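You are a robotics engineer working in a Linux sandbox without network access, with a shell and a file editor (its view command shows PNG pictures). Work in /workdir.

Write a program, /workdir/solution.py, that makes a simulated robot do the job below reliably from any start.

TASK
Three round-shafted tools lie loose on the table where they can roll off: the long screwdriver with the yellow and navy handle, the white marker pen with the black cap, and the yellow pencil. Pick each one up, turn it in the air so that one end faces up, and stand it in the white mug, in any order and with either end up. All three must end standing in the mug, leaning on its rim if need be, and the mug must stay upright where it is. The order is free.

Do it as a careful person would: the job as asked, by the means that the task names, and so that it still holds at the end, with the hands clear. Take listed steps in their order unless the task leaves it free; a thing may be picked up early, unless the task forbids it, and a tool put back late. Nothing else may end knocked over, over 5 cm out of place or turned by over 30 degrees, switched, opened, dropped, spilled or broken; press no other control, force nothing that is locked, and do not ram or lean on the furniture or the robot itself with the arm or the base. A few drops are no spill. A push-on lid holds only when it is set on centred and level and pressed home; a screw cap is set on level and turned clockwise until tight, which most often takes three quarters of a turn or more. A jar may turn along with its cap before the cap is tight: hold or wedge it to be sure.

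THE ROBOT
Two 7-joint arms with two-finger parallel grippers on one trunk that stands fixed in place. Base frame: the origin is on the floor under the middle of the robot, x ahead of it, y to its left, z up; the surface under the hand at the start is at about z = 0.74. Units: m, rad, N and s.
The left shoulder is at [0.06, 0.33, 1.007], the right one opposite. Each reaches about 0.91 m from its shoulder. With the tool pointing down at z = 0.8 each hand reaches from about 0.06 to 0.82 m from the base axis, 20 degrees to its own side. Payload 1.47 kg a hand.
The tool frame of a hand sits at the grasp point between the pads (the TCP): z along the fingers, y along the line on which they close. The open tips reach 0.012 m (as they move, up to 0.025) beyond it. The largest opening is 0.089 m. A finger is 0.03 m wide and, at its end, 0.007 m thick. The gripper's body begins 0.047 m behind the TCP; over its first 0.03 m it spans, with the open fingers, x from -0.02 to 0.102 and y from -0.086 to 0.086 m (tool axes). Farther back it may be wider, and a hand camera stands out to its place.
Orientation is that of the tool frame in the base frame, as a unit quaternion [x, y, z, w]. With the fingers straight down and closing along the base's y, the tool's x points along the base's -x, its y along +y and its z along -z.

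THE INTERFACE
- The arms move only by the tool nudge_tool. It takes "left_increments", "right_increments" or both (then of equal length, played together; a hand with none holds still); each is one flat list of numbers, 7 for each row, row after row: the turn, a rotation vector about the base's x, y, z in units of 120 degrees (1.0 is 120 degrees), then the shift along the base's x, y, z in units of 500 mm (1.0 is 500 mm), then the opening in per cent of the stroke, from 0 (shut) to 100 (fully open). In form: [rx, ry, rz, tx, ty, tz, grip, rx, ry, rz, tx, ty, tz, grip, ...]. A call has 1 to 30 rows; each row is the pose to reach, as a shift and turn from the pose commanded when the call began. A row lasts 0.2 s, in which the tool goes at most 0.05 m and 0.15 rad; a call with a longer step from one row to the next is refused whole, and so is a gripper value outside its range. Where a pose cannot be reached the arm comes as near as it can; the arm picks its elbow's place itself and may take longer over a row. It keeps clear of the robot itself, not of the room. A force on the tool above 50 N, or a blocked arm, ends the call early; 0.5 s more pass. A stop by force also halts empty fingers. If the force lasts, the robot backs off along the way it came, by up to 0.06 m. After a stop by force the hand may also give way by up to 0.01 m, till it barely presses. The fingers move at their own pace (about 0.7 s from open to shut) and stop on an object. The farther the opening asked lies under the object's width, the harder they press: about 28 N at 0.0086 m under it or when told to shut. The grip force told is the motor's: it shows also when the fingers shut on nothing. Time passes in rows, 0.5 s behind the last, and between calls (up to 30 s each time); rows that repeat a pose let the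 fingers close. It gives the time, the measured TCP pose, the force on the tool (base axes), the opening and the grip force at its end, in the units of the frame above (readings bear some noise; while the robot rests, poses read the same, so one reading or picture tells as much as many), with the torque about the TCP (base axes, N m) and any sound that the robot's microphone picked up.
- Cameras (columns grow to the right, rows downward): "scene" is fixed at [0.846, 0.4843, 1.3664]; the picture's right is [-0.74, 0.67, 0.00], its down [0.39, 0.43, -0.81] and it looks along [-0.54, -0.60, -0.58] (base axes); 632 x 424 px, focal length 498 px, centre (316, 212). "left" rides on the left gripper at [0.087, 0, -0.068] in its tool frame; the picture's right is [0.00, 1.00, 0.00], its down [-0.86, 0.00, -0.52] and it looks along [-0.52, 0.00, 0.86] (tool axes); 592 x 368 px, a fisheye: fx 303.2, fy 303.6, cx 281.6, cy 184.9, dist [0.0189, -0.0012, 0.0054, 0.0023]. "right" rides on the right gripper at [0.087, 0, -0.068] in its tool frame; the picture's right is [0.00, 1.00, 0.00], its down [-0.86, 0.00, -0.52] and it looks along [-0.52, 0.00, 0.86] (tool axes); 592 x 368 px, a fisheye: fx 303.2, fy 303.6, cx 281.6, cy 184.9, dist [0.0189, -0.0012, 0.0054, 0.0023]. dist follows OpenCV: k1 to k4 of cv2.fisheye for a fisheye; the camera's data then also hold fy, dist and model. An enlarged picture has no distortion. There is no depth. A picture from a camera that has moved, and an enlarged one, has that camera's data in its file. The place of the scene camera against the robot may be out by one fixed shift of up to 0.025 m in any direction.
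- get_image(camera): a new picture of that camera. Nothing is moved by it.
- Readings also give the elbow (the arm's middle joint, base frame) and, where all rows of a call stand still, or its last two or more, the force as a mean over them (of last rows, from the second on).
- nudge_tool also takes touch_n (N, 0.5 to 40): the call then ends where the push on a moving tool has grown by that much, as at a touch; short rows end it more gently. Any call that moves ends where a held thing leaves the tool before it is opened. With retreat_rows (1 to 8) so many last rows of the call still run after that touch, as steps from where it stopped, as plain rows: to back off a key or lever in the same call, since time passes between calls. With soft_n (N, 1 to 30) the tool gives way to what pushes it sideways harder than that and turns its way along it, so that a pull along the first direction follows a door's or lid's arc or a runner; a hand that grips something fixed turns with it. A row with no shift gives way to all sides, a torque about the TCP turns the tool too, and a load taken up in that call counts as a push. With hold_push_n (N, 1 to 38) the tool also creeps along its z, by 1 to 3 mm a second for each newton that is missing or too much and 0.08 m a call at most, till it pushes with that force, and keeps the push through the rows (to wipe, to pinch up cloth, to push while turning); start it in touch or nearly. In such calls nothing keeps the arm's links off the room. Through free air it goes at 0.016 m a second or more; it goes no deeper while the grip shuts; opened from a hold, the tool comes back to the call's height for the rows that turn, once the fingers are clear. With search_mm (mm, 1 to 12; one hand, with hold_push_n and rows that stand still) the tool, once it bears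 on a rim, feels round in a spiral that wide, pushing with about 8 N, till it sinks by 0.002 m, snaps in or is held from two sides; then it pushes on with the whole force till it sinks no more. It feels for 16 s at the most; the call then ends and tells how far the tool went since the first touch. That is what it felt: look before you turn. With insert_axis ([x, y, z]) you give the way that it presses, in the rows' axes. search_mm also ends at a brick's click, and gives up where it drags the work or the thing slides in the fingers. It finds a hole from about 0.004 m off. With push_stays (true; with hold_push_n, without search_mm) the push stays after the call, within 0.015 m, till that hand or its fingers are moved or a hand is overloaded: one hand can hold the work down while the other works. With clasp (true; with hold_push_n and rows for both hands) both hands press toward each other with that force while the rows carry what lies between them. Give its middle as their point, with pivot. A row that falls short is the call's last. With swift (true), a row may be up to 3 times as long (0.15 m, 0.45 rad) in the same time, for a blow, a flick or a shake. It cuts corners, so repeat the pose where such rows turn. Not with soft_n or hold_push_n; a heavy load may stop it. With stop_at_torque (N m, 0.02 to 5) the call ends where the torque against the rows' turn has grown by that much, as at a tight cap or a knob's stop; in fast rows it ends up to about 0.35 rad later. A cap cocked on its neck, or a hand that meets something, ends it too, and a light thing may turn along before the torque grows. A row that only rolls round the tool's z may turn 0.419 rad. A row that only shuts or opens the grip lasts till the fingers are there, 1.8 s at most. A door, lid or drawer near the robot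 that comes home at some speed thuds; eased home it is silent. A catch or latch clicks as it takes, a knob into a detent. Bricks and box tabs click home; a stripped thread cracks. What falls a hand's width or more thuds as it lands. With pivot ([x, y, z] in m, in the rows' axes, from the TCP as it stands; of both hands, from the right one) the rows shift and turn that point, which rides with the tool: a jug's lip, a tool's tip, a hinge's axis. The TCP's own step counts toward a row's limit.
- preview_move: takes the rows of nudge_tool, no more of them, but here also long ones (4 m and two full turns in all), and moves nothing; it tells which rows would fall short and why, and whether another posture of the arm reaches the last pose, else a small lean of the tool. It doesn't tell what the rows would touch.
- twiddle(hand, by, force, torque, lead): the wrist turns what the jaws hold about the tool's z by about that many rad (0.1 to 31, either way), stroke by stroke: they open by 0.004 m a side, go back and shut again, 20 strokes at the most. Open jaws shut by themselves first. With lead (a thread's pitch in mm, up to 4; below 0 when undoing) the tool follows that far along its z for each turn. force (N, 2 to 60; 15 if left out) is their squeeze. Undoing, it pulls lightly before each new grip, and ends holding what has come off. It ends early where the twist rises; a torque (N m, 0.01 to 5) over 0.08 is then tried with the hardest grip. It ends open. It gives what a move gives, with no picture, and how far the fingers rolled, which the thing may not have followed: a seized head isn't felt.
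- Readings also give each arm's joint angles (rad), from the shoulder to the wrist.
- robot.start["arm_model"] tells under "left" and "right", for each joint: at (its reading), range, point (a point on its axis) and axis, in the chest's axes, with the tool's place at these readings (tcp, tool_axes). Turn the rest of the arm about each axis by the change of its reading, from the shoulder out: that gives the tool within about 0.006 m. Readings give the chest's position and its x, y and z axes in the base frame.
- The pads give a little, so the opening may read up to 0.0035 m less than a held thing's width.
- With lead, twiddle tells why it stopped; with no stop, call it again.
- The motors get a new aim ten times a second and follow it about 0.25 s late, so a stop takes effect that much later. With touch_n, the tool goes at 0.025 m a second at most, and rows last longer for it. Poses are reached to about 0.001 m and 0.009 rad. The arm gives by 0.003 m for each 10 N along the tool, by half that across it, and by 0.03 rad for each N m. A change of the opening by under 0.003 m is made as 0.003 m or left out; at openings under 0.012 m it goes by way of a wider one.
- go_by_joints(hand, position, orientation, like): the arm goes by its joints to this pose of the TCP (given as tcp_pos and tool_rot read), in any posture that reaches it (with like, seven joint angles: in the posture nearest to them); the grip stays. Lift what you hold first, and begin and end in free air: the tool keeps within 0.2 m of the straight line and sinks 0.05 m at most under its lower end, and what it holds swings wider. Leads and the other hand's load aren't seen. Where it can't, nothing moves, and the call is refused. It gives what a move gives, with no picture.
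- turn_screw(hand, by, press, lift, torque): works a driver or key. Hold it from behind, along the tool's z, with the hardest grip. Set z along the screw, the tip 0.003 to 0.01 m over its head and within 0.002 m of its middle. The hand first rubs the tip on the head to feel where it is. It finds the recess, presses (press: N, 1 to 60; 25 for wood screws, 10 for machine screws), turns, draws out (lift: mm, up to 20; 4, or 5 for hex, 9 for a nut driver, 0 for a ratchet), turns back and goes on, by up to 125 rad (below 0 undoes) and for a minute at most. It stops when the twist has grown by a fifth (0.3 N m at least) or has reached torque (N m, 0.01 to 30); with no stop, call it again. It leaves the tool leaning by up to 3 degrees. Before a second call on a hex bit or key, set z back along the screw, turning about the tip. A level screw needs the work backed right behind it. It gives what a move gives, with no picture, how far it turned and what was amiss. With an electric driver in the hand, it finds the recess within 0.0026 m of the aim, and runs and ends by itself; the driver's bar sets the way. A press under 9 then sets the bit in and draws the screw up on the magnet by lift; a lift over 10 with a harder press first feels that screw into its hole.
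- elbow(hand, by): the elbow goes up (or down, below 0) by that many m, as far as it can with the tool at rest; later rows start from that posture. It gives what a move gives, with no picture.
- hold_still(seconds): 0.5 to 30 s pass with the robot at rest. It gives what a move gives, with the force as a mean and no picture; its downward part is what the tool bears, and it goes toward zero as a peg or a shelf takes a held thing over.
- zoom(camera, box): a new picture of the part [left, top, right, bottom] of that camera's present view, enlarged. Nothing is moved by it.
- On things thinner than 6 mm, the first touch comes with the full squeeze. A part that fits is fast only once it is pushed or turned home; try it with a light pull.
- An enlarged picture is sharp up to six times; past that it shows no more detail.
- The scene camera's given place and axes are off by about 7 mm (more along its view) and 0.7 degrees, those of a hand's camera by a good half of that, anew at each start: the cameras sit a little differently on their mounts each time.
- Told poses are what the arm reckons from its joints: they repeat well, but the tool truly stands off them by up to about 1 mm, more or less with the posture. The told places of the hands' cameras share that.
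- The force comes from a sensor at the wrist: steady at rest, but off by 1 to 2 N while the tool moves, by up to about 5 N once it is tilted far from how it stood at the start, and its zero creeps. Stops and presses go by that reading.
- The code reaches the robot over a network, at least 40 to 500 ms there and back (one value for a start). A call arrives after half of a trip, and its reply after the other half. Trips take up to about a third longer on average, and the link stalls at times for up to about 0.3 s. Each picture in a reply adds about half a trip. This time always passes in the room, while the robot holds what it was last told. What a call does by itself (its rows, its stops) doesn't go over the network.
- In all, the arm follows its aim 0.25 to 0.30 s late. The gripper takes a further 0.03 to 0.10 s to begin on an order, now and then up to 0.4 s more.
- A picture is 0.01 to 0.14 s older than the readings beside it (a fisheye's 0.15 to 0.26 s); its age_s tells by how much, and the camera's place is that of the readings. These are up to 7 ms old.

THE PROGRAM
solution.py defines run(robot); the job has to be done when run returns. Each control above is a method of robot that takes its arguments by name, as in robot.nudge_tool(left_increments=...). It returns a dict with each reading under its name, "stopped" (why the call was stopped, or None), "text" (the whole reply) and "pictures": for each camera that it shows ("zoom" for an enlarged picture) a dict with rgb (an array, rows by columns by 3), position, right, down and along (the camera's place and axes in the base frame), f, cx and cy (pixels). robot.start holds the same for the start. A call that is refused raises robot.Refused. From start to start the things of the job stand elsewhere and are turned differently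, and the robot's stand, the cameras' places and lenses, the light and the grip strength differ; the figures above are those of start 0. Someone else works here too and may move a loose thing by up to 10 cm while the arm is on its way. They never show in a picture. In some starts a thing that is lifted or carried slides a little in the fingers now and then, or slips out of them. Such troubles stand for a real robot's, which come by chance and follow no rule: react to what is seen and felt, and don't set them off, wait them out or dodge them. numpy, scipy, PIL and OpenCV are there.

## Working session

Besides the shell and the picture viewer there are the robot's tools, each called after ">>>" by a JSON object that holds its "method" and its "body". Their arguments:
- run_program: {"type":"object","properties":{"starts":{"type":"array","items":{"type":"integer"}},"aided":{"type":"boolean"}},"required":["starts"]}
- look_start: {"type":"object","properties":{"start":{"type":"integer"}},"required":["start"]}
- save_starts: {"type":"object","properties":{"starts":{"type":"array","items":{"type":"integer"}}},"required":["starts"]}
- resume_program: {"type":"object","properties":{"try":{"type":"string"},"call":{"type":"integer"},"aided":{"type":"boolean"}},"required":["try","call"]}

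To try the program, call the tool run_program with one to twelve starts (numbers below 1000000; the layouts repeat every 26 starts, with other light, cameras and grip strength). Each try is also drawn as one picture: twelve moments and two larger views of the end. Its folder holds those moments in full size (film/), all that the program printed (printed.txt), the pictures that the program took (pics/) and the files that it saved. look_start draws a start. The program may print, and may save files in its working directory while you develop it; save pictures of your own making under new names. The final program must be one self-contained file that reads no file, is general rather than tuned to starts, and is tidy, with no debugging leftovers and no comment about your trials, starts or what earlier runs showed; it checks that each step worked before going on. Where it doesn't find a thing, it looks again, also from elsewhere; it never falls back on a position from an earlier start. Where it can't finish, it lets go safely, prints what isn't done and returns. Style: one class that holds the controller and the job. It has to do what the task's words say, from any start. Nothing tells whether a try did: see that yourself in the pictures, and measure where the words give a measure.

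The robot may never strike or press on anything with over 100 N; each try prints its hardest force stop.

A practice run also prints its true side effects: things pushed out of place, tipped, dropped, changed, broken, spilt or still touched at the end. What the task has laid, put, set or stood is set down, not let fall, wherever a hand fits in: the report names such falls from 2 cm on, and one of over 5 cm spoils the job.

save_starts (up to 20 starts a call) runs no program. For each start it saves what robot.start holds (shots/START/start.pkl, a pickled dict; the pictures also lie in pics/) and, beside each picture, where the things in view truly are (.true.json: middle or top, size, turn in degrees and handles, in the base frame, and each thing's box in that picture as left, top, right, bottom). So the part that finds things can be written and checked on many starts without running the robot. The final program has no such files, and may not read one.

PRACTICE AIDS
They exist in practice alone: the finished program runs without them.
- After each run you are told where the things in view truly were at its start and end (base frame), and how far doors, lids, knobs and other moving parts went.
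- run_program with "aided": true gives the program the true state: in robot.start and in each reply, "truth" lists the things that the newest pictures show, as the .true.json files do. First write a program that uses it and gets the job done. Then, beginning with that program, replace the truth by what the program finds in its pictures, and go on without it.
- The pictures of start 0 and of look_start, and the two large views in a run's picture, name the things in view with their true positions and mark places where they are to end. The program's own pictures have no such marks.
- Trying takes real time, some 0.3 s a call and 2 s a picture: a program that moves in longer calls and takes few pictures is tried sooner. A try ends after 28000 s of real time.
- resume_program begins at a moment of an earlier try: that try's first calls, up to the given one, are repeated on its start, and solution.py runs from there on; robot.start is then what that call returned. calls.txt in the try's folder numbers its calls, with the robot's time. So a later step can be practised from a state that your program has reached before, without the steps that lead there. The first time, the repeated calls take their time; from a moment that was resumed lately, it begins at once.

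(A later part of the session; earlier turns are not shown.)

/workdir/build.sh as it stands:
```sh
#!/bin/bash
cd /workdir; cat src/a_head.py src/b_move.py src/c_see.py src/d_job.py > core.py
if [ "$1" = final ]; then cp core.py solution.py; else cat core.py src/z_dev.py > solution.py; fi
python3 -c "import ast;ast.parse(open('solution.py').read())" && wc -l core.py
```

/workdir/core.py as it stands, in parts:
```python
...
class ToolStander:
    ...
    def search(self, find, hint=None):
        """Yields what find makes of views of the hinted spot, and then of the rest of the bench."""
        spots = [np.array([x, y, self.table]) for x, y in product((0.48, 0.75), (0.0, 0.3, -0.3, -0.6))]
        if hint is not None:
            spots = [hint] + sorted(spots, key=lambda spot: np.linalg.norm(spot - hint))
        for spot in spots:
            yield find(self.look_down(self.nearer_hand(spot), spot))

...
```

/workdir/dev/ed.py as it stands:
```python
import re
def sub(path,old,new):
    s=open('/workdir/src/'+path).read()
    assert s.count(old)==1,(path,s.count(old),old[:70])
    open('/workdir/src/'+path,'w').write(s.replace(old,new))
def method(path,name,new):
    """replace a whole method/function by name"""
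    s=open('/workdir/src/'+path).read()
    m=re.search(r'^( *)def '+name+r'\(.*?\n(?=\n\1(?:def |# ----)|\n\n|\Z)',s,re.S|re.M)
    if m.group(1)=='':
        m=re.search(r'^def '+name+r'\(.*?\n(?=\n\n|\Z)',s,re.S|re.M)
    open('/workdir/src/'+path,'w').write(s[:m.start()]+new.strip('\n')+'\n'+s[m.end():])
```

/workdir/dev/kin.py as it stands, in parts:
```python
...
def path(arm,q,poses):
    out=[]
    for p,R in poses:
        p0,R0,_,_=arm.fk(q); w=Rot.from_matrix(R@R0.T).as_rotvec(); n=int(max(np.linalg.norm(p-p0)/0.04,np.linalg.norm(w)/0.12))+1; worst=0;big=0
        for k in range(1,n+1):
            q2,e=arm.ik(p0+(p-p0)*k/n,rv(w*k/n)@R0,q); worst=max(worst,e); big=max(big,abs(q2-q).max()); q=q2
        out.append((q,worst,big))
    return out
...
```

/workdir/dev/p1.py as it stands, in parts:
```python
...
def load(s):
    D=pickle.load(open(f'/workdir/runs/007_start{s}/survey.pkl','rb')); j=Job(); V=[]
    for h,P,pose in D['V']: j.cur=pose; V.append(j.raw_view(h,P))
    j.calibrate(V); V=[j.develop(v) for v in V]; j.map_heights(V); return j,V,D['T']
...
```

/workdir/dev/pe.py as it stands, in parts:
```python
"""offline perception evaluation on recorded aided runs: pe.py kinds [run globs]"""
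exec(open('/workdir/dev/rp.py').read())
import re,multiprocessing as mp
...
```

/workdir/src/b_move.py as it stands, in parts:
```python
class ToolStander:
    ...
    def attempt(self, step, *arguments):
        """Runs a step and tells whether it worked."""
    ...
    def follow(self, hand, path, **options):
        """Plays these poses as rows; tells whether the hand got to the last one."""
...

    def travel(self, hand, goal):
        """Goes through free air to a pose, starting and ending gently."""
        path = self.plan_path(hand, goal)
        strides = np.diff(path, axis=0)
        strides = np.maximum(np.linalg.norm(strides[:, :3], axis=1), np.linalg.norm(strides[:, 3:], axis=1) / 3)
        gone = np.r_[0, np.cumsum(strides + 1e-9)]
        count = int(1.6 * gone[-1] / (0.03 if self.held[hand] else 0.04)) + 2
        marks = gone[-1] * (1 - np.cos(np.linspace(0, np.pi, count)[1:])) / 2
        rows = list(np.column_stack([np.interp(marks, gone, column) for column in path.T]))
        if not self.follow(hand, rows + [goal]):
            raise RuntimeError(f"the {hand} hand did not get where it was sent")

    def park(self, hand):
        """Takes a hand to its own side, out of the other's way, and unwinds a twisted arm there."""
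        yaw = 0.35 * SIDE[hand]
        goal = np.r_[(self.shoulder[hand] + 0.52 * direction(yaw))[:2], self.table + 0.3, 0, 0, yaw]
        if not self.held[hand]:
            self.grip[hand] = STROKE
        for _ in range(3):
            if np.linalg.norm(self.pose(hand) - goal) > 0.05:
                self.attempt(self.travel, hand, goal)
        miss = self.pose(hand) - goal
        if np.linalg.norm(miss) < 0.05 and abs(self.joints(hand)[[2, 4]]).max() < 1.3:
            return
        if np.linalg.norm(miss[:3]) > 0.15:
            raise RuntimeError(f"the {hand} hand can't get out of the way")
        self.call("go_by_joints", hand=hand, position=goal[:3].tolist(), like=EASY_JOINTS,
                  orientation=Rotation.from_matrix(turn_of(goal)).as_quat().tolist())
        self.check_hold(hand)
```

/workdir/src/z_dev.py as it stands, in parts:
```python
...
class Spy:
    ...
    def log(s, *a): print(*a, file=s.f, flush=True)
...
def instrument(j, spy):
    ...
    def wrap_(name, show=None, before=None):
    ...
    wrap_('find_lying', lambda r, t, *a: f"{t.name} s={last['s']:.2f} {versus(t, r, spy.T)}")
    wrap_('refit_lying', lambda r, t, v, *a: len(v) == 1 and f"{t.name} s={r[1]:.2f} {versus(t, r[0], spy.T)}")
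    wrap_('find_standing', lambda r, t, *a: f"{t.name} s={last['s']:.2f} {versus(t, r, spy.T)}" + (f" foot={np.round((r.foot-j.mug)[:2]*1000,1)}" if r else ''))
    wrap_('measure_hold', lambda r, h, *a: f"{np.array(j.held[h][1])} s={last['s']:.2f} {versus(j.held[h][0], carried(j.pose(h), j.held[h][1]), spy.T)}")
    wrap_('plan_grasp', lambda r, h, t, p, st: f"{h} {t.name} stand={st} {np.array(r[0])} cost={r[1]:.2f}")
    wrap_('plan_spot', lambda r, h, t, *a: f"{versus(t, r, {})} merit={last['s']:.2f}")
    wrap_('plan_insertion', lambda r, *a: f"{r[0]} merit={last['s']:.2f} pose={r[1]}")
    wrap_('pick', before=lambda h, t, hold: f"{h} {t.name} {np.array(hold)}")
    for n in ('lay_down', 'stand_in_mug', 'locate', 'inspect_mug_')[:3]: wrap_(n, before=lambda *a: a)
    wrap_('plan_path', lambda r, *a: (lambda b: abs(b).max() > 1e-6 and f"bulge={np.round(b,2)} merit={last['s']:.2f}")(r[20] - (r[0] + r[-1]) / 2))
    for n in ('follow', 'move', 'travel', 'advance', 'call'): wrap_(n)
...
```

```bash
cd /workdir; cat > /tmp/e2.py <<'EOF'
import sys; sys.path.insert(0,'/workdir/dev')
from ed import *
sub('b_move.py','''    def travel(self, hand, goal):
        """Goes through free air to a pose, starting and ending gently."""
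''','''    def fly(self, hand, goal):
        """Goes through free air to a pose, starting and ending gently; tells whether it got there."""
''')
sub('b_move.py','''        if not self.follow(hand, rows + [goal]):
            raise RuntimeError(f"the {hand} hand did not get where it was sent")
''','''        arrived = self.follow(hand, rows + [goal])
        if self.reading["stopped"]:
            raise RuntimeError(f"the {hand} arm was stopped ({self.reading['stopped']})")
        return arrived

    def travel(self, hand, goal):
        """Flies to a pose, by way of the parking place if the arm's posture keeps it from getting there."""
        if not self.fly(hand, goal):
            self.park(hand)
            if not self.fly(hand, goal):
                raise RuntimeError(f"the {hand} hand did not get where it was sent")
''')
sub('b_move.py','''                self.attempt(self.travel, hand, goal)
''','''                self.fly(hand, goal)
''')
sub('z_dev.py',"""for n in ('lay_down', 'stand_in_mug', 'locate', 'inspect_mug_')[:3]: wrap_(n, before=lambda *a: a)""","""for n in ('lay_down', 'stand_in_mug', 'locate'): wrap_(n, before=lambda a: getattr(a, 'name', a))""")
EOF
python3 /tmp/e2.py; ./build.sh; rm -rf runs/011_start9/rec.pkl runs/012_start9/rec.pkl
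cat > dev/sm.py <<'EOF'
"""summary of runs: joints, short rows, failures, unexplained moves, hold changes, insertion touches"""
import pickle,sys,glob,os,re,numpy as np
for d in sorted((d for g in sys.argv[1:] for d in glob.glob('/workdir/runs/'+g)),key=lambda d:(d.split('_')[-2],int(d.split('start')[-1]))):
    if not os.path.exists(d+'/rec.pkl'): continue
    R=pickle.load(open(d+'/rec.pkl','rb')); L=open(d+'/log.txt').read().split('\n'); o=os.path.basename(d).replace('start','')
    for h in ('left','right'):
        q=np.array([r[h+'_joint angles'] for n,k,r in R[14:] if h+'_joint angles' in r])
        o+=f" {h[0]}:J3 {abs(q[:,2]).max():.1f} J5 {abs(q[:,4]).max():.1f} J4 {q[:,3].min():.1f} J6 {q[:,5].min():.2f} J7 {abs(q[:,6]).max():.1f}"
    o+=f" short={sum('SHORT' in l for l in L)} gbj={sum(n=='go_by_joints' for n,k,r in R)}"
    o+=' picks='+''.join(l.split()[3][0].upper() if l.split()[2]=='left' else l.split()[3][0] for l in L if l.startswith('> pick'))
    ins=[float(re.search(r'merit=(\S+)',l)[1]) for l in L if l.startswith('plan_insertion')]; pp=[float(re.search(r'merit=(\S+)',l)[1]) for l in L if l.startswith('plan_path')]
    o+=f" ins={min(ins,default=0):.1f}/{len(ins)} path={min(pp,default=0):.1f}"
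    hold=None; ch=[]
    for l in L:
        m=re.match(r'> pick \w+ ([a-z ]+) \[(.*)\]',l)
        if m: hold=np.array(m[2].split(),float); nm=m[1][0]
        m=re.match(r'measure_hold: \[([^]]*)\]',l)
        if m:
            h=np.array(m[1].split(),float); dd=h-hold; hold=h
            if abs(dd[0])>0.005 or abs(dd[1])>0.06: ch.append(f'{nm}{dd[0]*1000:+.0f}/{dd[1]:+.2f}')
    if ch: o+=' slide='+','.join(ch)
    T={}; mv=[]
    for i,(n,k,r) in enumerate(R):
        for a in r.get('truth') or []:
            if 'centre' not in a: continue
            b=T.get(a['name']); T[a['name']]=a
            if b and np.linalg.norm(np.subtract(a['centre'],b['centre']))>0.003 and (not any(w in a['name'] for w in ('pen','screwd')) or i<19): mv.append(f"{a['name']}#{i}{np.round(np.subtract(a['centre'],b['centre'])*1000).astype(int)}")
    if mv: o+=' MOVED '+' '.join(mv)
    print(o,*[l[:70] for l in L if l.startswith('!!!')][:4])
EOF
python3 dev/sm.py '009*' '010*'
```

```text
1242 core.py
009_1 l:J3 0.8 J5 0.4 J4 1.1 J6 -1.57 J7 1.8 r:J3 1.6 J5 1.3 J4 1.6 J6 -1.37 J7 1.4 short=0 gbj=0 picks=SSMPP ins=-0.0/6 path=-0.7 slide=m-0/+0.15,m+2/-0.08 !!! follow the pencil slipped out of the fingers score 0.9595919867399
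009_6 l:J3 1.0 J5 1.1 J4 0.8 J6 -1.25 J7 1.5 r:J3 1.6 J5 1.9 J4 0.7 J6 -1.26 J7 1.5 short=0 gbj=0 picks=SSMpP ins=-0.0/6 path=-1.0 slide=s+6/+0.01 MOVED seat cushion#42[ -3   2 -55] finished seat pad#42[ -3   2 -54] seat cushion#42[ -3  -6 -53] finished seat pad#42[ -3  -6 -54] seat cushion#43[  6   4 108] finished seat pad#43[  6   4 108] seat cushion#43[ -3   2 -55] finished seat pad#43[ -3   2 -54] seat cushion#43[ -3  -6 -53] finished seat pad#43[ -3  -6 -54] seat cushion#44[  6   4 108] finished seat pad#44[  6   4 108] seat cushion#44[ -3   2 -55] finished seat pad#44[ -3   2 -54] seat cushion#44[ -3  -6 -53] finished seat pad#44[ -3  -6 -54] seat cushion#45[ 3  6 53] finished seat pad#45[ 3  6 54] finished seat pad#45[ 3 -2 54] seat cushion#45[ 3 -2 55] seat cushion#45[  -6   -4 -108] finished seat pad#45[  -6   -4 -108] seat cushion#45[ -3   2 -53] finished seat pad#45[ -3   2 -53] seat cushion#46[  6   4 106] finished seat pad#46[  6   4 107] finished seat pad#46[ 3 -2 54] seat cushion#46[ 3 -2 55] seat cushion#46[  -6   -4 -108] finished seat pad#46[  -6   -4 -108] seat cushion#46[ -3   2 -53] finished seat pad#46[ -3   2 -53] seat cushion#47[  6   4 106] finished seat pad#47[  6   4 107] finished seat pad#47[ 3 -2 54] seat cushion#47[ 3 -2 55] seat cushion#47[  -6   -4 -108] finished seat pad#47[  -6   -4 -108] seat cushion#47[ -3   2 -53] finished seat pad#47[ -3   2 -53] seat cushion#48[  6   4 106] finished seat pad#48[  9   2 161] seat cushion#48[ 3 -2 55] finished seat pad#48[ -3   2 -54] seat cushion#48[  -6   -4 -108] seat cushion#67[  6   4 108] finished seat pad#67[ 3 -2 54] seat cushion#67[ -3   2 -55] finished seat pad#67[ -3   2 -54] seat cushion#68[ 3 -2 55] finished seat pad#68[ 3 -2 54] seat cushion#68[ -3   2 -55] finished seat pad#68[ -3   2 -54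] seat cushion#69[ 3 -2 55] finished seat pad#69[ 3 -2 54] seat cushion#69[ -3   2 -55] finished seat pad#69[ -3   2 -54] seat cushion#70[ -3  -6 -53] finished seat pad#70[ 3 -2 54] seat cushion#70[  6   4 108] finished seat pad#70[  -6   -4 -108] seat cushion#71[ -3   2 -55] finished seat pad#71[ 3  6 54] seat cushion#71[ -3  -6 -53] finished seat pad#71[ 3 -2 54] finished seat pad#71[  -6   -4 -108] seat cushion#71[  6   4 108] seat cushion#72[ -3   2 -55] finished seat pad#72[ 3  6 54] seat cushion#72[ -3  -6 -53] finished seat pad#72[ 3 -2 54] finished seat pad#72[  -6   -4 -108] seat cushion#72[  6   4 108] seat cushion#80[  -6   -4 -108] finished seat pad#80[ 3  6 54] seat cushion#80[ -3   2 -53] seat cushion#80[  6   4 106] finished seat pad#80[ 3 -2 54] seat cushion#81[ -3  -6 -53] finished seat pad#81[  -6   -4 -108] seat cushion#81[ -3   2 -53] finished seat pad#81[ -3   2 -53] seat cushion#81[  9   2 161] seat cushion#82[  -6   -4 -108] finished seat pad#82[ 3 -2 53] seat cushion#82[ -3   2 -53] finished seat pad#82[ -3   2 -53] seat cushion#82[  9   2 161] seat cushion#83[  -9   -2 -161] finished seat pad#83[ 3 -2 53] seat cushion#83[ 3 -2 53] seat cushion#84[ -3   2 -53] finished seat pad#84[ -3   2 -53] finished seat pad#84[ 3 -2 53] seat cushion#84[ 3 -2 53] seat cushion#85[ -3   2 -53] finished seat pad#85[ -3   2 -53] finished seat pad#85[ 3 -2 53] seat cushion#85[ 3 -2 53] seat cushion#86[ -3   2 -53] finished seat pad#86[ -3   2 -53] seat cushion#86[  9   2 161] finished seat pad#106[  9   2 161] seat cushion#106[ -3   2 -55] finished seat pad#106[ -3   2 -54] seat cushion#107[ 3 -2 55] finished seat pad#107[ 3 -2 54] seat cushion#107[ -3   2 -55] finished seat pad#107[ -3   2 -54] seat cushion#108[ 3 -2 55] finished seat pad#108[ 3 -2 54] seat cushion#108[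 -3   2 -55] finished seat pad#108[ -3   2 -54] finished seat pad#109[ 3 -2 54] seat cushion#109[ 3 -2 55] seat cushion#109[  -6   -4 -108] finished seat pad#109[  -6   -4 -108] seat cushion#109[ -3   2 -53] finished seat pad#109[ -3   2 -53] seat cushion#110[  6   4 106] finished seat pad#110[  6   4 107] finished seat pad#110[ 3 -2 54] seat cushion#110[ -3  -6 -53] seat cushion#110[  6   4 108] finished seat pad#110[  -6   -4 -108] seat cushion#110[  -9   -2 -161] finished seat pad#110[ -3   2 -53] seat cushion#111[  6   4 106] finished seat pad#111[  6   4 107] finished seat pad#111[ 3 -2 54] seat cushion#111[ -3  -6 -53] seat cushion#111[  6   4 108] finished seat pad#111[  -6   -4 -108] seat cushion#111[  -9   -2 -161] finished seat pad#111[ -3   2 -53]
009_18 l:J3 1.2 J5 0.4 J4 1.0 J6 -1.28 J7 1.7 r:J3 1.7 J5 1.8 J4 1.2 J6 -1.09 J7 2.4 short=0 gbj=0 picks=SSMpPP ins=-0.0/6 path=-1.3 slide=s+12/-0.00,s+6/+0.01 MOVED seat cushion#40[ -3   2 -55] finished seat pad#40[ -3   2 -54] seat cushion#41[ 3 -2 55] finished seat pad#41[ 3 -2 54] seat cushion#41[ -3   2 -55] finished seat pad#41[ -3   2 -54] seat cushion#42[ 3 -2 55] finished seat pad#42[ 3 -2 54] seat cushion#42[ -3   2 -55] finished seat pad#42[ -3   2 -54] seat cushion#42[ -3  -6 -53] finished seat pad#42[ -3  -6 -54] seat cushion#43[  6   4 108] finished seat pad#43[  6   4 108] seat cushion#43[ -3   2 -55] finished seat pad#43[ -3   2 -54] seat cushion#43[ -3  -6 -53] finished seat pad#43[ -3  -6 -54] seat cushion#44[  6   4 108] finished seat pad#44[  6   4 108] seat cushion#44[ -3   2 -55] finished seat pad#44[ -3   2 -54] seat cushion#44[ -3  -6 -53] finished seat pad#44[ -3  -6 -54] seat cushion#45[ 3  6 53] finished seat pad#45[  6   4 108] seat cushion#45[ 3 -2 55] finished seat pad#45[ -3   2 -54] seat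 cushion#45[  -6   -4 -108] finished seat pad#45[ -3  -6 -54] seat cushion#45[ -3   2 -53] finished seat pad#45[ -3   2 -53] seat cushion#46[  6   4 106] finished seat pad#46[  6   4 107] finished seat pad#46[ 3 -2 54] seat cushion#46[ 3 -2 55] seat cushion#46[  -6   -4 -108] finished seat pad#46[  -6   -4 -108] seat cushion#46[ -3   2 -53] finished seat pad#46[ -3   2 -53] seat cushion#47[  6   4 106] finished seat pad#47[  6   4 107] finished seat pad#47[ 3 -2 54] seat cushion#47[ 3 -2 55] seat cushion#47[  -6   -4 -108] finished seat pad#47[  -6   -4 -108] seat cushion#47[ -3   2 -53] finished seat pad#47[ -3   2 -53] seat cushion#48[  6   4 106] seat cushion#48[ 3 -2 55] finished seat pad#48[  9   2 161] finished seat pad#48[ -3   2 -54] seat cushion#48[  -6   -4 -108] finished seat pad#48[ -3  -6 -54] seat cushion#49[  6   4 108] finished seat pad#49[  6   4 108] seat cushion#49[ -3   2 -55] finished seat pad#49[ -3   2 -54] seat cushion#50[ 3 -2 55] finished seat pad#50[ 3 -2 54] seat cushion#50[ -3   2 -55] finished seat pad#50[ -3   2 -54] seat cushion#51[ 3 -2 55] finished seat pad#51[ 3 -2 54] seat cushion#51[ -3   2 -55] finished seat pad#51[ -3   2 -54] seat cushion#66[ 3 -2 55] finished seat pad#66[ 3 -2 54] seat cushion#66[ -3   2 -55] finished seat pad#66[ -3   2 -54] seat cushion#67[ 3 -2 55] finished seat pad#67[ 3 -2 54] seat cushion#67[ -3   2 -55] finished seat pad#67[ -3   2 -54] seat cushion#68[ 3 -2 55] finished seat pad#68[ 3 -2 54] seat cushion#68[ -3   2 -55] finished seat pad#68[ -3   2 -54] seat cushion#68[ -3  -6 -53] seat cushion#69[  6   4 108] finished seat pad#69[ 3 -2 54] seat cushion#69[ -3   2 -55] finished seat pad#69[ -3   2 -54] seat cushion#69[ -3  -6 -53] seat cushion#70[  6   4 108] finished seat pad#70[ 3 -2 54] seat cushion#70[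 -3   2 -55] finished seat pad#70[ -3   2 -54] seat cushion#70[ -3  -6 -53] seat cushion#71[ 3  6 53] seat cushion#71[ -3  -6 -53] finished seat pad#71[ 3 -2 54] seat cushion#71[  6   4 108] finished seat pad#71[  -6   -4 -108] seat cushion#72[ -3   2 -55] finished seat pad#72[ 3  6 54] seat cushion#72[ -3  -6 -53] finished seat pad#72[ 3 -2 54] finished seat pad#72[  -6   -4 -108] seat cushion#72[  6   4 108] seat cushion#73[ -3   2 -55] finished seat pad#73[ 3  6 54] seat cushion#73[ -3  -6 -53] finished seat pad#73[ 3 -2 54] finished seat pad#73[  -6   -4 -108] seat cushion#73[  6   4 108] finished seat pad#74[  6   4 108] seat cushion#74[ -3   2 -55] finished seat pad#74[ -3   2 -54] seat cushion#75[ 3 -2 55] finished seat pad#75[ 3 -2 54] seat cushion#75[ -3   2 -55] finished seat pad#75[ -3   2 -54] seat cushion#76[ 3 -2 55] finished seat pad#76[ 3 -2 54] seat cushion#76[ -3   2 -55] finished seat pad#76[ -3   2 -54] seat cushion#77[ 3 -2 55] finished seat pad#77[ 3 -2 54] seat cushion#77[ -3   2 -55] finished seat pad#77[ -3   2 -54] seat cushion#121[ 3 -2 55] finished seat pad#121[ 3 -2 54] seat cushion#121[ -3   2 -55] finished seat pad#121[ -3   2 -54] seat cushion#122[ 3 -2 55] finished seat pad#122[ 3 -2 54] seat cushion#122[ -3   2 -55] finished seat pad#122[ -3   2 -54] seat cushion#123[ 3 -2 55] finished seat pad#123[ 3 -2 54] seat cushion#123[ -3   2 -55] finished seat pad#123[ -3   2 -54] seat cushion#123[ -3  -6 -53] seat cushion#124[  6   4 108] finished seat pad#124[ 3 -2 54] seat cushion#124[ -3   2 -55] finished seat pad#124[ -3   2 -54] seat cushion#124[ -3  -6 -53] seat cushion#125[  6   4 108] finished seat pad#125[ 3 -2 54] seat cushion#125[ -3   2 -55] finished seat pad#125[ -3   2 -54] finished seat pad#126[ 3 -2 54] seat cushion#126[ 3 -2 55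] seat cushion#126[  -6   -4 -108] finished seat pad#126[  -6   -4 -108] seat cushion#126[ -3   2 -53] seat cushion#127[  6   4 106] finished seat pad#127[ 3  6 54] finished seat pad#127[ 3 -2 54] seat cushion#127[ 3 -2 55] seat cushion#127[  -6   -4 -108] finished seat pad#127[  -6   -4 -108] seat cushion#127[ -3   2 -53] finished seat pad#127[ -3   2 -53] seat cushion#128[  6   4 106] finished seat pad#128[  6   4 107] finished seat pad#128[ 3 -2 54] seat cushion#128[ 3 -2 55] seat cushion#128[  -6   -4 -108] finished seat pad#128[  -6   -4 -108] seat cushion#128[ -3   2 -53] finished seat pad#128[ -3   2 -53] seat cushion#129[  9   2 161] finished seat pad#129[  9   2 161] seat cushion#129[ -3   2 -55] finished seat pad#129[ -3   2 -54] seat cushion#130[ 3 -2 55] finished seat pad#130[ 3 -2 54] seat cushion#130[ -3   2 -55] finished seat pad#130[ -3   2 -54] seat cushion#131[ 3 -2 55] finished seat pad#131[ 3 -2 54] seat cushion#131[ -3   2 -55] finished seat pad#131[ -3   2 -54] seat cushion#132[ 3 -2 55] finished seat pad#132[ 3 -2 54] seat cushion#132[ -3   2 -55] finished seat pad#132[ -3   2 -54] !!! follow the pencil slipped out of the fingers score 0.7944449509745
010_2 l:J3 1.2 J5 0.9 J4 0.8 J6 -1.34 J7 1.6 r:J3 1.6 J5 1.8 J4 0.9 J6 -1.32 J7 2.2 short=0 gbj=0 picks=SSMpP ins=-0.0/6 path=-0.8 slide=s+14/-0.00,s-6/+0.01,m+2/+0.22 MOVED finished seat pad#82[ 3  6 54] seat cushion#82[ 3  6 53] seat cushion#82[  -6   -4 -106] finished seat pad#82[ 3 -2 54] finished seat pad#82[  -9   -2 -161] seat cushion#83[ 3 -2 53] finished seat pad#83[ 3 -2 53] finished seat pad#83[ 3  6 54] seat cushion#83[ 3  6 53] seat cushion#83[  -6   -4 -106] finished seat pad#83[ 3 -2 54] finished seat pad#83[  -9   -2 -161] seat cushion#84[ 3 -2 53] finished seat pad#84[ 3 -2 53] seat cushion#84[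 -3   2 -53] finished seat pad#84[ 3  6 54] seat cushion#84[  6   4 106] finished seat pad#84[  -6   -4 -107] finished seat pad#84[  9   2 161] seat cushion#85[  -6   -4 -106] finished seat pad#85[  -9   -2 -161] finished seat pad#85[ 3 -2 53] seat cushion#85[ 3 -2 53] finished seat pad#85[ 3  6 54] seat cushion#85[ 3  6 53] seat cushion#86[  -6   -4 -106] finished seat pad#86[  -6   -4 -107] finished seat pad#86[ 3 -2 53] seat cushion#86[ 3 -2 53] finished seat pad#86[ 3  6 54] seat cushion#86[ 3  6 53] seat cushion#87[  -6   -4 -106] finished seat pad#87[  -6   -4 -107] finished seat pad#87[ 3 -2 53] seat cushion#87[ 3 -2 53] finished seat pad#87[ 3  6 54] seat cushion#87[ 3  6 53] seat cushion#88[ -3  -6 -53] finished seat pad#88[ -3  -6 -54] finished seat pad#88[ 3  6 54] seat cushion#88[ 3  6 53] seat cushion#88[  -6   -4 -106] finished seat pad#88[ 3 -2 54] finished seat pad#88[  -9   -2 -161]
010_3 l:J3 0.7 J5 0.7 J4 1.1 J6 -1.46 J7 1.5 r:J3 1.6 J5 1.8 J4 1.2 J6 -1.15 J7 2.3 short=0 gbj=0 picks=SSSSMpP ins=-0.0/6 path=-0.8 slide=s-6/+0.08 MOVED seat cushion#69[ -3  -6 -53] finished seat pad#69[ 3 -2 54] seat cushion#69[  6   4 108] seat cushion#70[ -3   2 -55] finished seat pad#70[ -3   2 -54] seat cushion#70[ -3  -6 -53] finished seat pad#70[ 3 -2 54] seat cushion#70[  6   4 108] seat cushion#71[ -3   2 -55] finished seat pad#71[ -3   2 -54] seat cushion#71[ -3  -6 -53] finished seat pad#71[ 3 -2 54] seat cushion#71[  6   4 108] !!! pick the fingers did not close on the screwdriver score 0.62032464
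010_4 l:J3 1.1 J5 0.5 J4 1.1 J6 -1.34 J7 1.1 r:J3 1.7 J5 1.6 J4 1.0 J6 -1.19 J7 1.6 short=0 gbj=1 picks=SSMpP ins=-0.0/6 path=-1.1 slide=s+13/+0.00,m-0/+0.09,m+3/-0.08 MOVED finished seat pad#45[ 3 -2 54] seat cushion#45[ 3 -2 55] seat cushion#46[ -3   2 -55] finished seat pad#46[ -3   2 -54] finished seat pad#46[ 3 -2 54] seat cushion#46[ 3 -2 55] seat cushion#46[  -6   -4 -108] seat cushion#47[ 3  6 53] finished seat pad#47[ -3   2 -54] finished seat pad#47[ 3 -2 54] seat cushion#47[ 3 -2 55] seat cushion#47[  -6   -4 -108]
010_5 l:J3 0.7 J5 0.7 J4 0.8 J6 -1.27 J7 0.6 r:J3 1.2 J5 1.8 J4 1.0 J6 -1.32 J7 2.2 short=0 gbj=0 picks=SSMpP ins=-0.0/6 path=-1.1 slide=s+9/+0.03,m-2/+0.11,m+2/-0.10 MOVED seat cushion#41[ -3   2 -55] finished seat pad#41[ -3   2 -54] seat cushion#41[ -3  -6 -53] finished seat pad#41[ -3  -6 -54] seat cushion#42[  6   4 108] finished seat pad#42[  6   4 108] seat cushion#42[ -3   2 -55] finished seat pad#42[ -3   2 -54] seat cushion#42[ -3  -6 -53] finished seat pad#42[ -3  -6 -54] seat cushion#43[  6   4 108] finished seat pad#43[  6   4 108] seat cushion#43[ -3   2 -55] finished seat pad#43[ -3   2 -54] seat cushion#43[ -3  -6 -53] finished seat pad#43[ -3  -6 -54] seat cushion#44[ 3  6 53] finished seat pad#44[  6   4 108] finished seat pad#44[ -3   2 -54] seat cushion#44[ 3 -2 55] seat cushion#44[  -6   -4 -108] finished seat pad#44[ -3  -6 -54] seat cushion#44[ -3   2 -53] finished seat pad#44[ -3   2 -53] seat cushion#45[  6   4 106] finished seat pad#45[  6   4 107] finished seat pad#45[ 3 -2 54] seat cushion#45[ -3  -6 -53] seat cushion#45[  6   4 108] finished seat pad#45[  -6   -4 -108] seat cushion#45[  -9   -2 -161] finished seat pad#45[ -3   2 -53] seat cushion#46[  6   4 106] finished seat pad#46[  6   4 107] finished seat pad#46[ 3 -2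 54] seat cushion#46[ -3  -6 -53] seat cushion#46[  6   4 108] finished seat pad#46[  -6   -4 -108] seat cushion#46[  -9   -2 -161] finished seat pad#46[ -3   2 -53] seat cushion#47[  6   4 106] finished seat pad#47[  6   4 107] finished seat pad#47[ 3 -2 54] seat cushion#47[ 3 -2 55] seat cushion#67[ -3   2 -55] seat cushion#68[ 3 -2 55] seat cushion#68[ -3   2 -55] seat cushion#69[ 3 -2 55] seat cushion#69[ -3   2 -55] finished seat pad#70[ -3   2 -54] seat cushion#70[ -3  -6 -53] finished seat pad#70[ 3 -2 54] finished seat pad#70[  -6   -4 -108] seat cushion#70[  6   4 108] seat cushion#71[ -3   2 -55] finished seat pad#71[ 3  6 54] seat cushion#71[ -3  -6 -53] finished seat pad#71[ 3 -2 54] finished seat pad#71[  -6   -4 -108] seat cushion#71[ -3   2 -53] seat cushion#72[  6   4 106] finished seat pad#72[ 3  6 54] seat cushion#72[ -3  -6 -53] finished seat pad#72[ 3 -2 54] finished seat pad#72[  -6   -4 -108] seat cushion#72[ -3   2 -53] seat cushion#106[  9   2 161] finished seat pad#106[  6   4 108] seat cushion#109[ -3   2 -55] finished seat pad#109[ -3   2 -54] finished seat pad#109[ 3 -2 54] seat cushion#109[ 3 -2 55] seat cushion#109[  -6   -4 -108] finished seat pad#109[  -6   -4 -108] seat cushion#110[ 3  6 53] finished seat pad#110[ 3  6 54] finished seat pad#110[ 3 -2 54] seat cushion#110[ -3  -6 -53] seat cushion#110[  6   4 108] finished seat pad#110[  -6   -4 -108] seat cushion#111[ -3   2 -55] finished seat pad#111[ 3  6 54] finished seat pad#111[ 3 -2 54] seat cushion#111[ -3  -6 -53] seat cushion#111[  6   4 108] finished seat pad#111[  -6   -4 -108]
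< truncated 789 characters >t pad#42[ -3  -6 -54] seat cushion#42[ -3   2 -53] seat cushion#43[  9   2 161] finished seat pad#43[  6   4 108] seat cushion#43[ -3   2 -55] finished seat pad#43[ -3   2 -54] seat cushion#43[ -3  -6 -53] finished seat pad#43[ -3  -6 -54] seat cushion#44[ 3  6 53] finished seat pad#44[  6   4 108] seat cushion#44[ 3 -2 55] finished seat pad#44[ -3   2 -54] seat cushion#44[  -6   -4 -108] finished seat pad#44[ -3  -6 -54] seat cushion#44[ -3   2 -53] finished seat pad#44[ -3   2 -53] seat cushion#45[  6   4 106] finished seat pad#45[  6   4 107] finished seat pad#45[ 3 -2 54] seat cushion#45[ 3 -2 55] seat cushion#45[  -6   -4 -108] finished seat pad#45[  -6   -4 -108] seat cushion#45[ -3   2 -53] finished seat pad#45[ -3   2 -53] seat cushion#46[  6   4 106] finished seat pad#46[  6   4 107] finished seat pad#46[ 3 -2 54] seat cushion#46[ 3 -2 55] seat cushion#46[  -6   -4 -108] finished seat pad#46[  -6   -4 -108] seat cushion#46[ -3   2 -53] finished seat pad#46[ -3   2 -53] seat cushion#47[  9   2 161] finished seat pad#47[  9   2 161] seat cushion#47[ -3   2 -55] finished seat pad#47[ -3   2 -54] seat cushion#47[ -3  -6 -53] finished seat pad#47[ -3  -6 -54] seat cushion#48[  6   4 108] finished seat pad#48[  6   4 108] seat cushion#48[ -3   2 -55] finished seat pad#48[ -3   2 -54] seat cushion#48[ -3  -6 -53] seat cushion#49[  6   4 108] finished seat pad#49[ 3 -2 54] seat cushion#49[ -3   2 -55] finished seat pad#49[ -3   2 -54] seat cushion#49[ -3  -6 -53] finished seat pad#49[ -3  -6 -54] seat cushion#50[  6   4 108] finished seat pad#50[  6   4 108] seat cushion#50[ -3   2 -55] finished seat pad#50[ -3   2 -54] seat cushion#50[ -3  -6 -53] finished seat pad#50[ -3  -6 -54] seat cushion#66[  6   4 108] finished seat pad#66[  6   4 108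] seat cushion#66[ -3   2 -55] finished seat pad#66[ -3   2 -54] seat cushion#66[ -3  -6 -53] finished seat pad#66[ -3  -6 -54] seat cushion#67[  6   4 108] finished seat pad#67[  6   4 108] seat cushion#67[ -3   2 -55] finished seat pad#67[ -3   2 -54] seat cushion#67[ -3  -6 -53] finished seat pad#67[ -3  -6 -54] seat cushion#68[  6   4 108] finished seat pad#68[  6   4 108] seat cushion#68[ -3   2 -55] finished seat pad#68[ -3   2 -54] seat cushion#68[ -3  -6 -53] finished seat pad#68[ -3  -6 -54] seat cushion#69[  6   4 108] finished seat pad#69[  6   4 108] seat cushion#69[ -3   2 -55] finished seat pad#69[ -3   2 -54] seat cushion#69[ -3  -6 -53] finished seat pad#69[ -3  -6 -54] seat cushion#70[  6   4 108] finished seat pad#70[  6   4 108] seat cushion#70[ -3   2 -55] finished seat pad#70[ -3   2 -54] seat cushion#70[ -3  -6 -53] finished seat pad#70[ -3  -6 -54] seat cushion#71[  6   4 108] seat cushion#71[ -3   2 -55] finished seat pad#71[ 3  6 54] finished seat pad#71[ 3 -2 54] seat cushion#71[ -3  -6 -53] finished seat pad#71[  -6   -4 -108] seat cushion#72[  6   4 108] seat cushion#72[ -3   2 -55] finished seat pad#72[ 3  6 54] finished seat pad#72[ 3 -2 54] seat cushion#72[ -3  -6 -53] finished seat pad#72[  -6   -4 -108] seat cushion#73[  6   4 108] seat cushion#73[ -3   2 -55] finished seat pad#73[ 3  6 54] finished seat pad#73[ 3 -2 54] seat cushion#73[ -3  -6 -53] finished seat pad#73[  -6   -4 -108] seat cushion#74[  6   4 108] finished seat pad#74[  6   4 108] seat cushion#74[ -3   2 -55] finished seat pad#74[ -3   2 -54] seat cushion#74[ -3  -6 -53] finished seat pad#74[ -3  -6 -54] seat cushion#75[  6   4 108] finished seat pad#75[  6   4 108] seat cushion#75[ -3   2 -55] finished seat pad#75[ -3   2 -54] seat cushion#75[ -3  -6 -53] seat cushion#76[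  6   4 108] finished seat pad#76[ 3 -2 54] seat cushion#76[ -3   2 -55] finished seat pad#76[ -3   2 -54] seat cushion#76[ -3  -6 -53] seat cushion#77[  6   4 108] finished seat pad#77[ 3 -2 54] seat cushion#77[ -3   2 -55] finished seat pad#77[ -3   2 -54] seat cushion#77[ -3  -6 -53] seat cushion#94[  6   4 108] finished seat pad#94[ 3 -2 54] seat cushion#94[ -3   2 -55] finished seat pad#94[ -3   2 -54] seat cushion#94[ -3  -6 -53] finished seat pad#94[ -3  -6 -54] seat cushion#95[  6   4 108] finished seat pad#95[  6   4 108] seat cushion#95[ -3   2 -55] finished seat pad#95[ -3   2 -54] seat cushion#95[ -3  -6 -53] finished seat pad#95[ -3  -6 -54] seat cushion#96[  6   4 108] finished seat pad#96[  6   4 108] seat cushion#96[ -3   2 -55] finished seat pad#96[ -3   2 -54] seat cushion#96[ -3  -6 -53] finished seat pad#96[ -3  -6 -54] seat cushion#97[  6   4 108] finished seat pad#97[  6   4 108] seat cushion#97[ -3   2 -55] finished seat pad#97[ -3   2 -54] seat cushion#97[ -3  -6 -53] finished seat pad#97[ -3  -6 -54] seat cushion#98[  6   4 108] finished seat pad#98[  6   4 108] seat cushion#98[ -3   2 -55] finished seat pad#98[ -3   2 -54] seat cushion#98[ -3  -6 -53] finished seat pad#98[ -3  -6 -54] seat cushion#99[ 3  6 53] seat cushion#99[ 3 -2 55] finished seat pad#99[ 3  6 54] finished seat pad#99[ 3 -2 54] seat cushion#99[  -6   -4 -108] finished seat pad#99[  -6   -4 -108] seat cushion#99[ -3   2 -53] finished seat pad#99[ -3   2 -53] seat cushion#100[  6   4 106] finished seat pad#100[  6   4 107] seat cushion#100[ 3 -2 55] finished seat pad#100[ 3 -2 54] seat cushion#100[  -6   -4 -108] finished seat pad#100[  -6   -4 -108] seat cushion#100[ -3   2 -53] finished seat pad#100[ -3   2 -53] seat cushion#101[  6   4 106] finished seat pad#101[  6   4 107]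 seat cushion#101[ 3 -2 55] finished seat pad#101[ 3 -2 54] seat cushion#101[  -6   -4 -108] finished seat pad#101[  -6   -4 -108] seat cushion#101[ -3   2 -53] finished seat pad#101[ -3   2 -53] seat cushion#102[  9   2 161] finished seat pad#102[  9   2 161] seat cushion#102[ -3   2 -55] finished seat pad#102[ -3   2 -54] seat cushion#102[ -3  -6 -53] finished seat pad#102[ -3  -6 -54] seat cushion#103[  6   4 108] finished seat pad#103[  6   4 108] seat cushion#103[ -3   2 -55] finished seat pad#103[ -3   2 -54] seat cushion#103[ -3  -6 -53] seat cushion#104[  6   4 108] finished seat pad#104[ 3 -2 54] seat cushion#104[ -3   2 -55] finished seat pad#104[ -3   2 -54] seat cushion#104[ -3  -6 -53] seat cushion#105[  6   4 108] finished seat pad#105[ 3 -2 54] seat cushion#105[ -3   2 -55] finished seat pad#105[ -3   2 -54] seat cushion#105[ -3  -6 -53]
010_8 l:J3 1.3 J5 0.9 J4 1.1 J6 -1.43 J7 2.4 r:J3 2.2 J5 1.5 J4 0.7 J6 -1.26 J7 1.8 short=0 gbj=0 picks=SSMP ins=-0.0/6 path=-2.4 slide=s-6/+0.00 MOVED seat cushion#40[ -3   2 -55] finished seat pad#40[ -3   2 -54] seat cushion#41[ 3 -2 55] finished seat pad#41[ 3 -2 54] seat cushion#41[ -3   2 -55] finished seat pad#41[ -3   2 -54] seat cushion#42[ 3 -2 55] finished seat pad#42[ 3 -2 54] seat cushion#42[ -3   2 -55] finished seat pad#42[ -3   2 -54] seat cushion#42[ -3  -6 -53] finished seat pad#42[ -3  -6 -54] seat cushion#43[  6   4 108] finished seat pad#43[  6   4 108] seat cushion#43[ -3   2 -55] finished seat pad#43[ -3   2 -54] seat cushion#43[ -3  -6 -53] finished seat pad#43[ -3  -6 -54] seat cushion#44[  6   4 108] finished seat pad#44[  6   4 108] seat cushion#44[ -3   2 -55] finished seat pad#44[ -3   2 -54] seat cushion#44[ -3  -6 -53] finished seat pad#44[ -3  -6 -54] seat cushion#45[ 3  6 53] finished seat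 pad#45[ 3  6 54] finished seat pad#45[ 3 -2 54] seat cushion#45[ -3  -6 -53] seat cushion#45[  6   4 108] finished seat pad#45[  -6   -4 -108] seat cushion#45[  -9   -2 -161] finished seat pad#45[ -3   2 -53] seat cushion#46[  6   4 106] finished seat pad#46[  6   4 107] finished seat pad#46[ 3 -2 54] seat cushion#46[ -3  -6 -53] seat cushion#46[  6   4 108] finished seat pad#46[  -6   -4 -108] seat cushion#46[  -9   -2 -161] finished seat pad#46[ -3   2 -53] seat cushion#47[  6   4 106] finished seat pad#47[  6   4 107] finished seat pad#47[ 3 -2 54] seat cushion#47[ -3  -6 -53] seat cushion#47[  6   4 108] finished seat pad#47[  -6   -4 -108] seat cushion#47[  -9   -2 -161] finished seat pad#47[ -3   2 -53] seat cushion#48[  9   2 161] finished seat pad#48[  9   2 161] seat cushion#48[ -3   2 -55] finished seat pad#48[ -3   2 -54] seat cushion#49[ 3 -2 55] finished seat pad#49[ 3 -2 54] seat cushion#49[ -3   2 -55] finished seat pad#49[ -3   2 -54] seat cushion#50[ 3 -2 55] finished seat pad#50[ 3 -2 54] seat cushion#50[ -3   2 -55] finished seat pad#50[ -3   2 -54] seat cushion#51[ 3 -2 55] finished seat pad#51[ 3 -2 54] seat cushion#51[ -3   2 -55] finished seat pad#51[ -3   2 -54] seat cushion#66[ 3 -2 55] finished seat pad#66[ 3 -2 54] seat cushion#66[ -3   2 -55] finished seat pad#66[ -3   2 -54] seat cushion#67[ 3 -2 55] finished seat pad#67[ 3 -2 54] seat cushion#67[ -3   2 -55] finished seat pad#67[ -3   2 -54] seat cushion#68[ 3 -2 55] finished seat pad#68[ 3 -2 54] seat cushion#68[ -3   2 -55] finished seat pad#68[ -3   2 -54] seat cushion#69[ 3 -2 55] finished seat pad#69[ 3 -2 54] seat cushion#69[ -3   2 -55] finished seat pad#69[ -3   2 -54] seat cushion#70[ 3 -2 55] finished seat pad#70[ 3 -2 54] seat cushion#70[ -3   2 -55] finished seat pad#70[ -3   2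 -54] seat cushion#71[ 3 -2 55] finished seat pad#71[ 3 -2 54] seat cushion#71[ -3   2 -55] finished seat pad#71[ -3   2 -54] seat cushion#71[ -3  -6 -53] finished seat pad#71[ -3  -6 -54] seat cushion#72[  6   4 108] finished seat pad#72[  6   4 108] seat cushion#72[ -3   2 -55] finished seat pad#72[ -3   2 -54] seat cushion#72[ -3  -6 -53] finished seat pad#72[ -3  -6 -54] seat cushion#73[  6   4 108] finished seat pad#73[  6   4 108] seat cushion#73[ -3   2 -55] finished seat pad#73[ -3   2 -54] seat cushion#73[ -3  -6 -53] finished seat pad#73[ -3  -6 -54] seat cushion#74[  6   4 108] finished seat pad#74[  6   4 108] seat cushion#74[ -3   2 -55] finished seat pad#74[ -3   2 -54] seat cushion#75[ 3 -2 55] finished seat pad#75[ 3 -2 54] seat cushion#75[ -3   2 -55] finished seat pad#75[ -3   2 -54] seat cushion#76[ 3 -2 55] finished seat pad#76[ 3 -2 54] seat cushion#76[ -3   2 -55] finished seat pad#76[ -3   2 -54] seat cushion#77[ 3 -2 55] finished seat pad#77[ 3 -2 54] seat cushion#77[ -3   2 -55] finished seat pad#77[ -3   2 -54] seat cushion#95[ 3 -2 55] finished seat pad#95[ 3 -2 54] seat cushion#95[ -3   2 -55] finished seat pad#95[ -3   2 -54] seat cushion#96[ 3 -2 55] finished seat pad#96[ 3 -2 54] seat cushion#96[ -3   2 -55] finished seat pad#96[ -3   2 -54] seat cushion#97[ 3 -2 55] finished seat pad#97[ 3 -2 54] seat cushion#97[ -3   2 -55] finished seat pad#97[ -3   2 -54] seat cushion#98[ 3 -2 55] finished seat pad#98[ 3 -2 54] seat cushion#98[ -3   2 -55] finished seat pad#98[ -3   2 -54] seat cushion#99[ 3 -2 55] finished seat pad#99[ 3 -2 54] seat cushion#99[ -3   2 -55] finished seat pad#99[ -3   2 -54] seat cushion#100[ 3 -2 55] seat cushion#100[ -3   2 -55] finished seat pad#100[ 3 -2 54] seat cushion#100[ -3  -6 -53] finished seat pad#100[  -6   -4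 -108] seat cushion#101[  6   4 108] seat cushion#101[ -3   2 -55] finished seat pad#101[ 3  6 54] finished seat pad#101[ 3 -2 54] seat cushion#101[ -3  -6 -53] finished seat pad#101[  -6   -4 -108] seat cushion#102[  6   4 108] seat cushion#102[ -3   2 -55] finished seat pad#102[ 3  6 54] finished seat pad#102[ 3 -2 54] seat cushion#102[ -3  -6 -53] finished seat pad#102[  -6   -4 -108] seat cushion#103[  6   4 108] finished seat pad#103[  6   4 108] seat cushion#103[ -3   2 -55] finished seat pad#103[ -3   2 -54] seat cushion#104[ 3 -2 55] finished seat pad#104[ 3 -2 54] seat cushion#104[ -3   2 -55] finished seat pad#104[ -3   2 -54] seat cushion#105[ 3 -2 55] finished seat pad#105[ 3 -2 54] seat cushion#105[ -3   2 -55] finished seat pad#105[ -3   2 -54] seat cushion#106[ 3 -2 55] finished seat pad#106[ 3 -2 54] seat cushion#106[ -3   2 -55] finished seat pad#106[ -3   2 -54]
010_9 l:J3 0.8 J5 0.6 J4 0.9 J6 -0.90 J7 0.6 r:J3 1.7 J5 3.0 J4 0.4 J6 -1.66 J7 3.1 short=12 gbj=0 picks=SSMPPPPPPPPPP ins=-0.0/4 path=-1259.8 slide=s+7/+0.01 MOVED seat cushion#44[ -3   2 -55] finished seat pad#44[ 3 -2 54] seat cushion#44[ 3 -2 55] seat cushion#44[  -6   -4 -108] seat cushion#45[ 3  6 53] finished seat pad#45[ -3   2 -54] finished seat pad#45[ 3 -2 54] seat cushion#45[ -3  -6 -53] seat cushion#45[  6   4 108] seat cushion#46[ -3   2 -55] finished seat pad#46[ -3   2 -54] finished seat pad#46[ 3 -2 54] seat cushion#46[ -3  -6 -53] seat cushion#46[  6   4 108] !!! travel the right hand did not get where it was sent score -1.71084 !!! travel the right hand did not get where it was sent score -1259.77 !!! travel the right hand did not get where it was sent score -164.484 !!! travel the right hand did not get where it was sent score -81.0770
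010_10 l:J3 1.9 J5 0.4 J4 1.0 J6 -1.58 J7 0.9 r:J3 1.6 J5 1.4 J4 1.2 J6 -1.41 J7 1.9 short=0 gbj=1 picks=SSMpPP ins=-0.0/6 path=-0.8 slide=s+8/-0.01,m+2/+0.11,m+2/-0.11 MOVED finished seat pad#84[ 3  6 54] seat cushion#84[ 3  6 53] seat cushion#84[  -6   -4 -106] finished seat pad#84[ 3 -2 54] finished seat pad#84[  -9   -2 -161] seat cushion#85[ 3 -2 53] finished seat pad#85[ 3 -2 53] finished seat pad#85[ 3  6 54] seat cushion#85[ 3  6 53] seat cushion#85[  -6   -4 -106] finished seat pad#85[ 3 -2 54] seat cushion#86[ 3 -2 53] finished seat pad#86[  -6   -4 -108] seat cushion#86[ -3   2 -53] finished seat pad#86[ 3  6 54] seat cushion#86[  6   4 106] finished seat pad#86[  -6   -4 -107] seat cushion#87[  -6   -4 -106] finished seat pad#87[ 3 -2 53] seat cushion#87[ 3 -2 53] finished seat pad#87[ 3  6 54] seat cushion#87[ 3  6 53] seat cushion#88[  -6   -4 -106] finished seat pad#88[  -6   -4 -107] finished seat pad#88[ 3 -2 53] seat cushion#88[ 3 -2 53] finished seat pad#88[ 3  6 54] seat cushion#88[ 3  6 53] seat cushion#89[  -6   -4 -106] finished seat pad#89[  -6   -4 -107] finished seat pad#89[ 3 -2 53] seat cushion#89[ 3 -2 53] finished seat pad#89[ 3  6 54] seat cushion#89[ 3  6 53] seat cushion#90[ -3  -6 -53] finished seat pad#90[ -3  -6 -54] finished seat pad#90[ 3  6 54] seat cushion#90[ 3  6 53] seat cushion#90[  -6   -4 -106] finished seat pad#90[ 3 -2 54] !!! follow the pencil slipped out of the fingers score 0.9372436250078
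```

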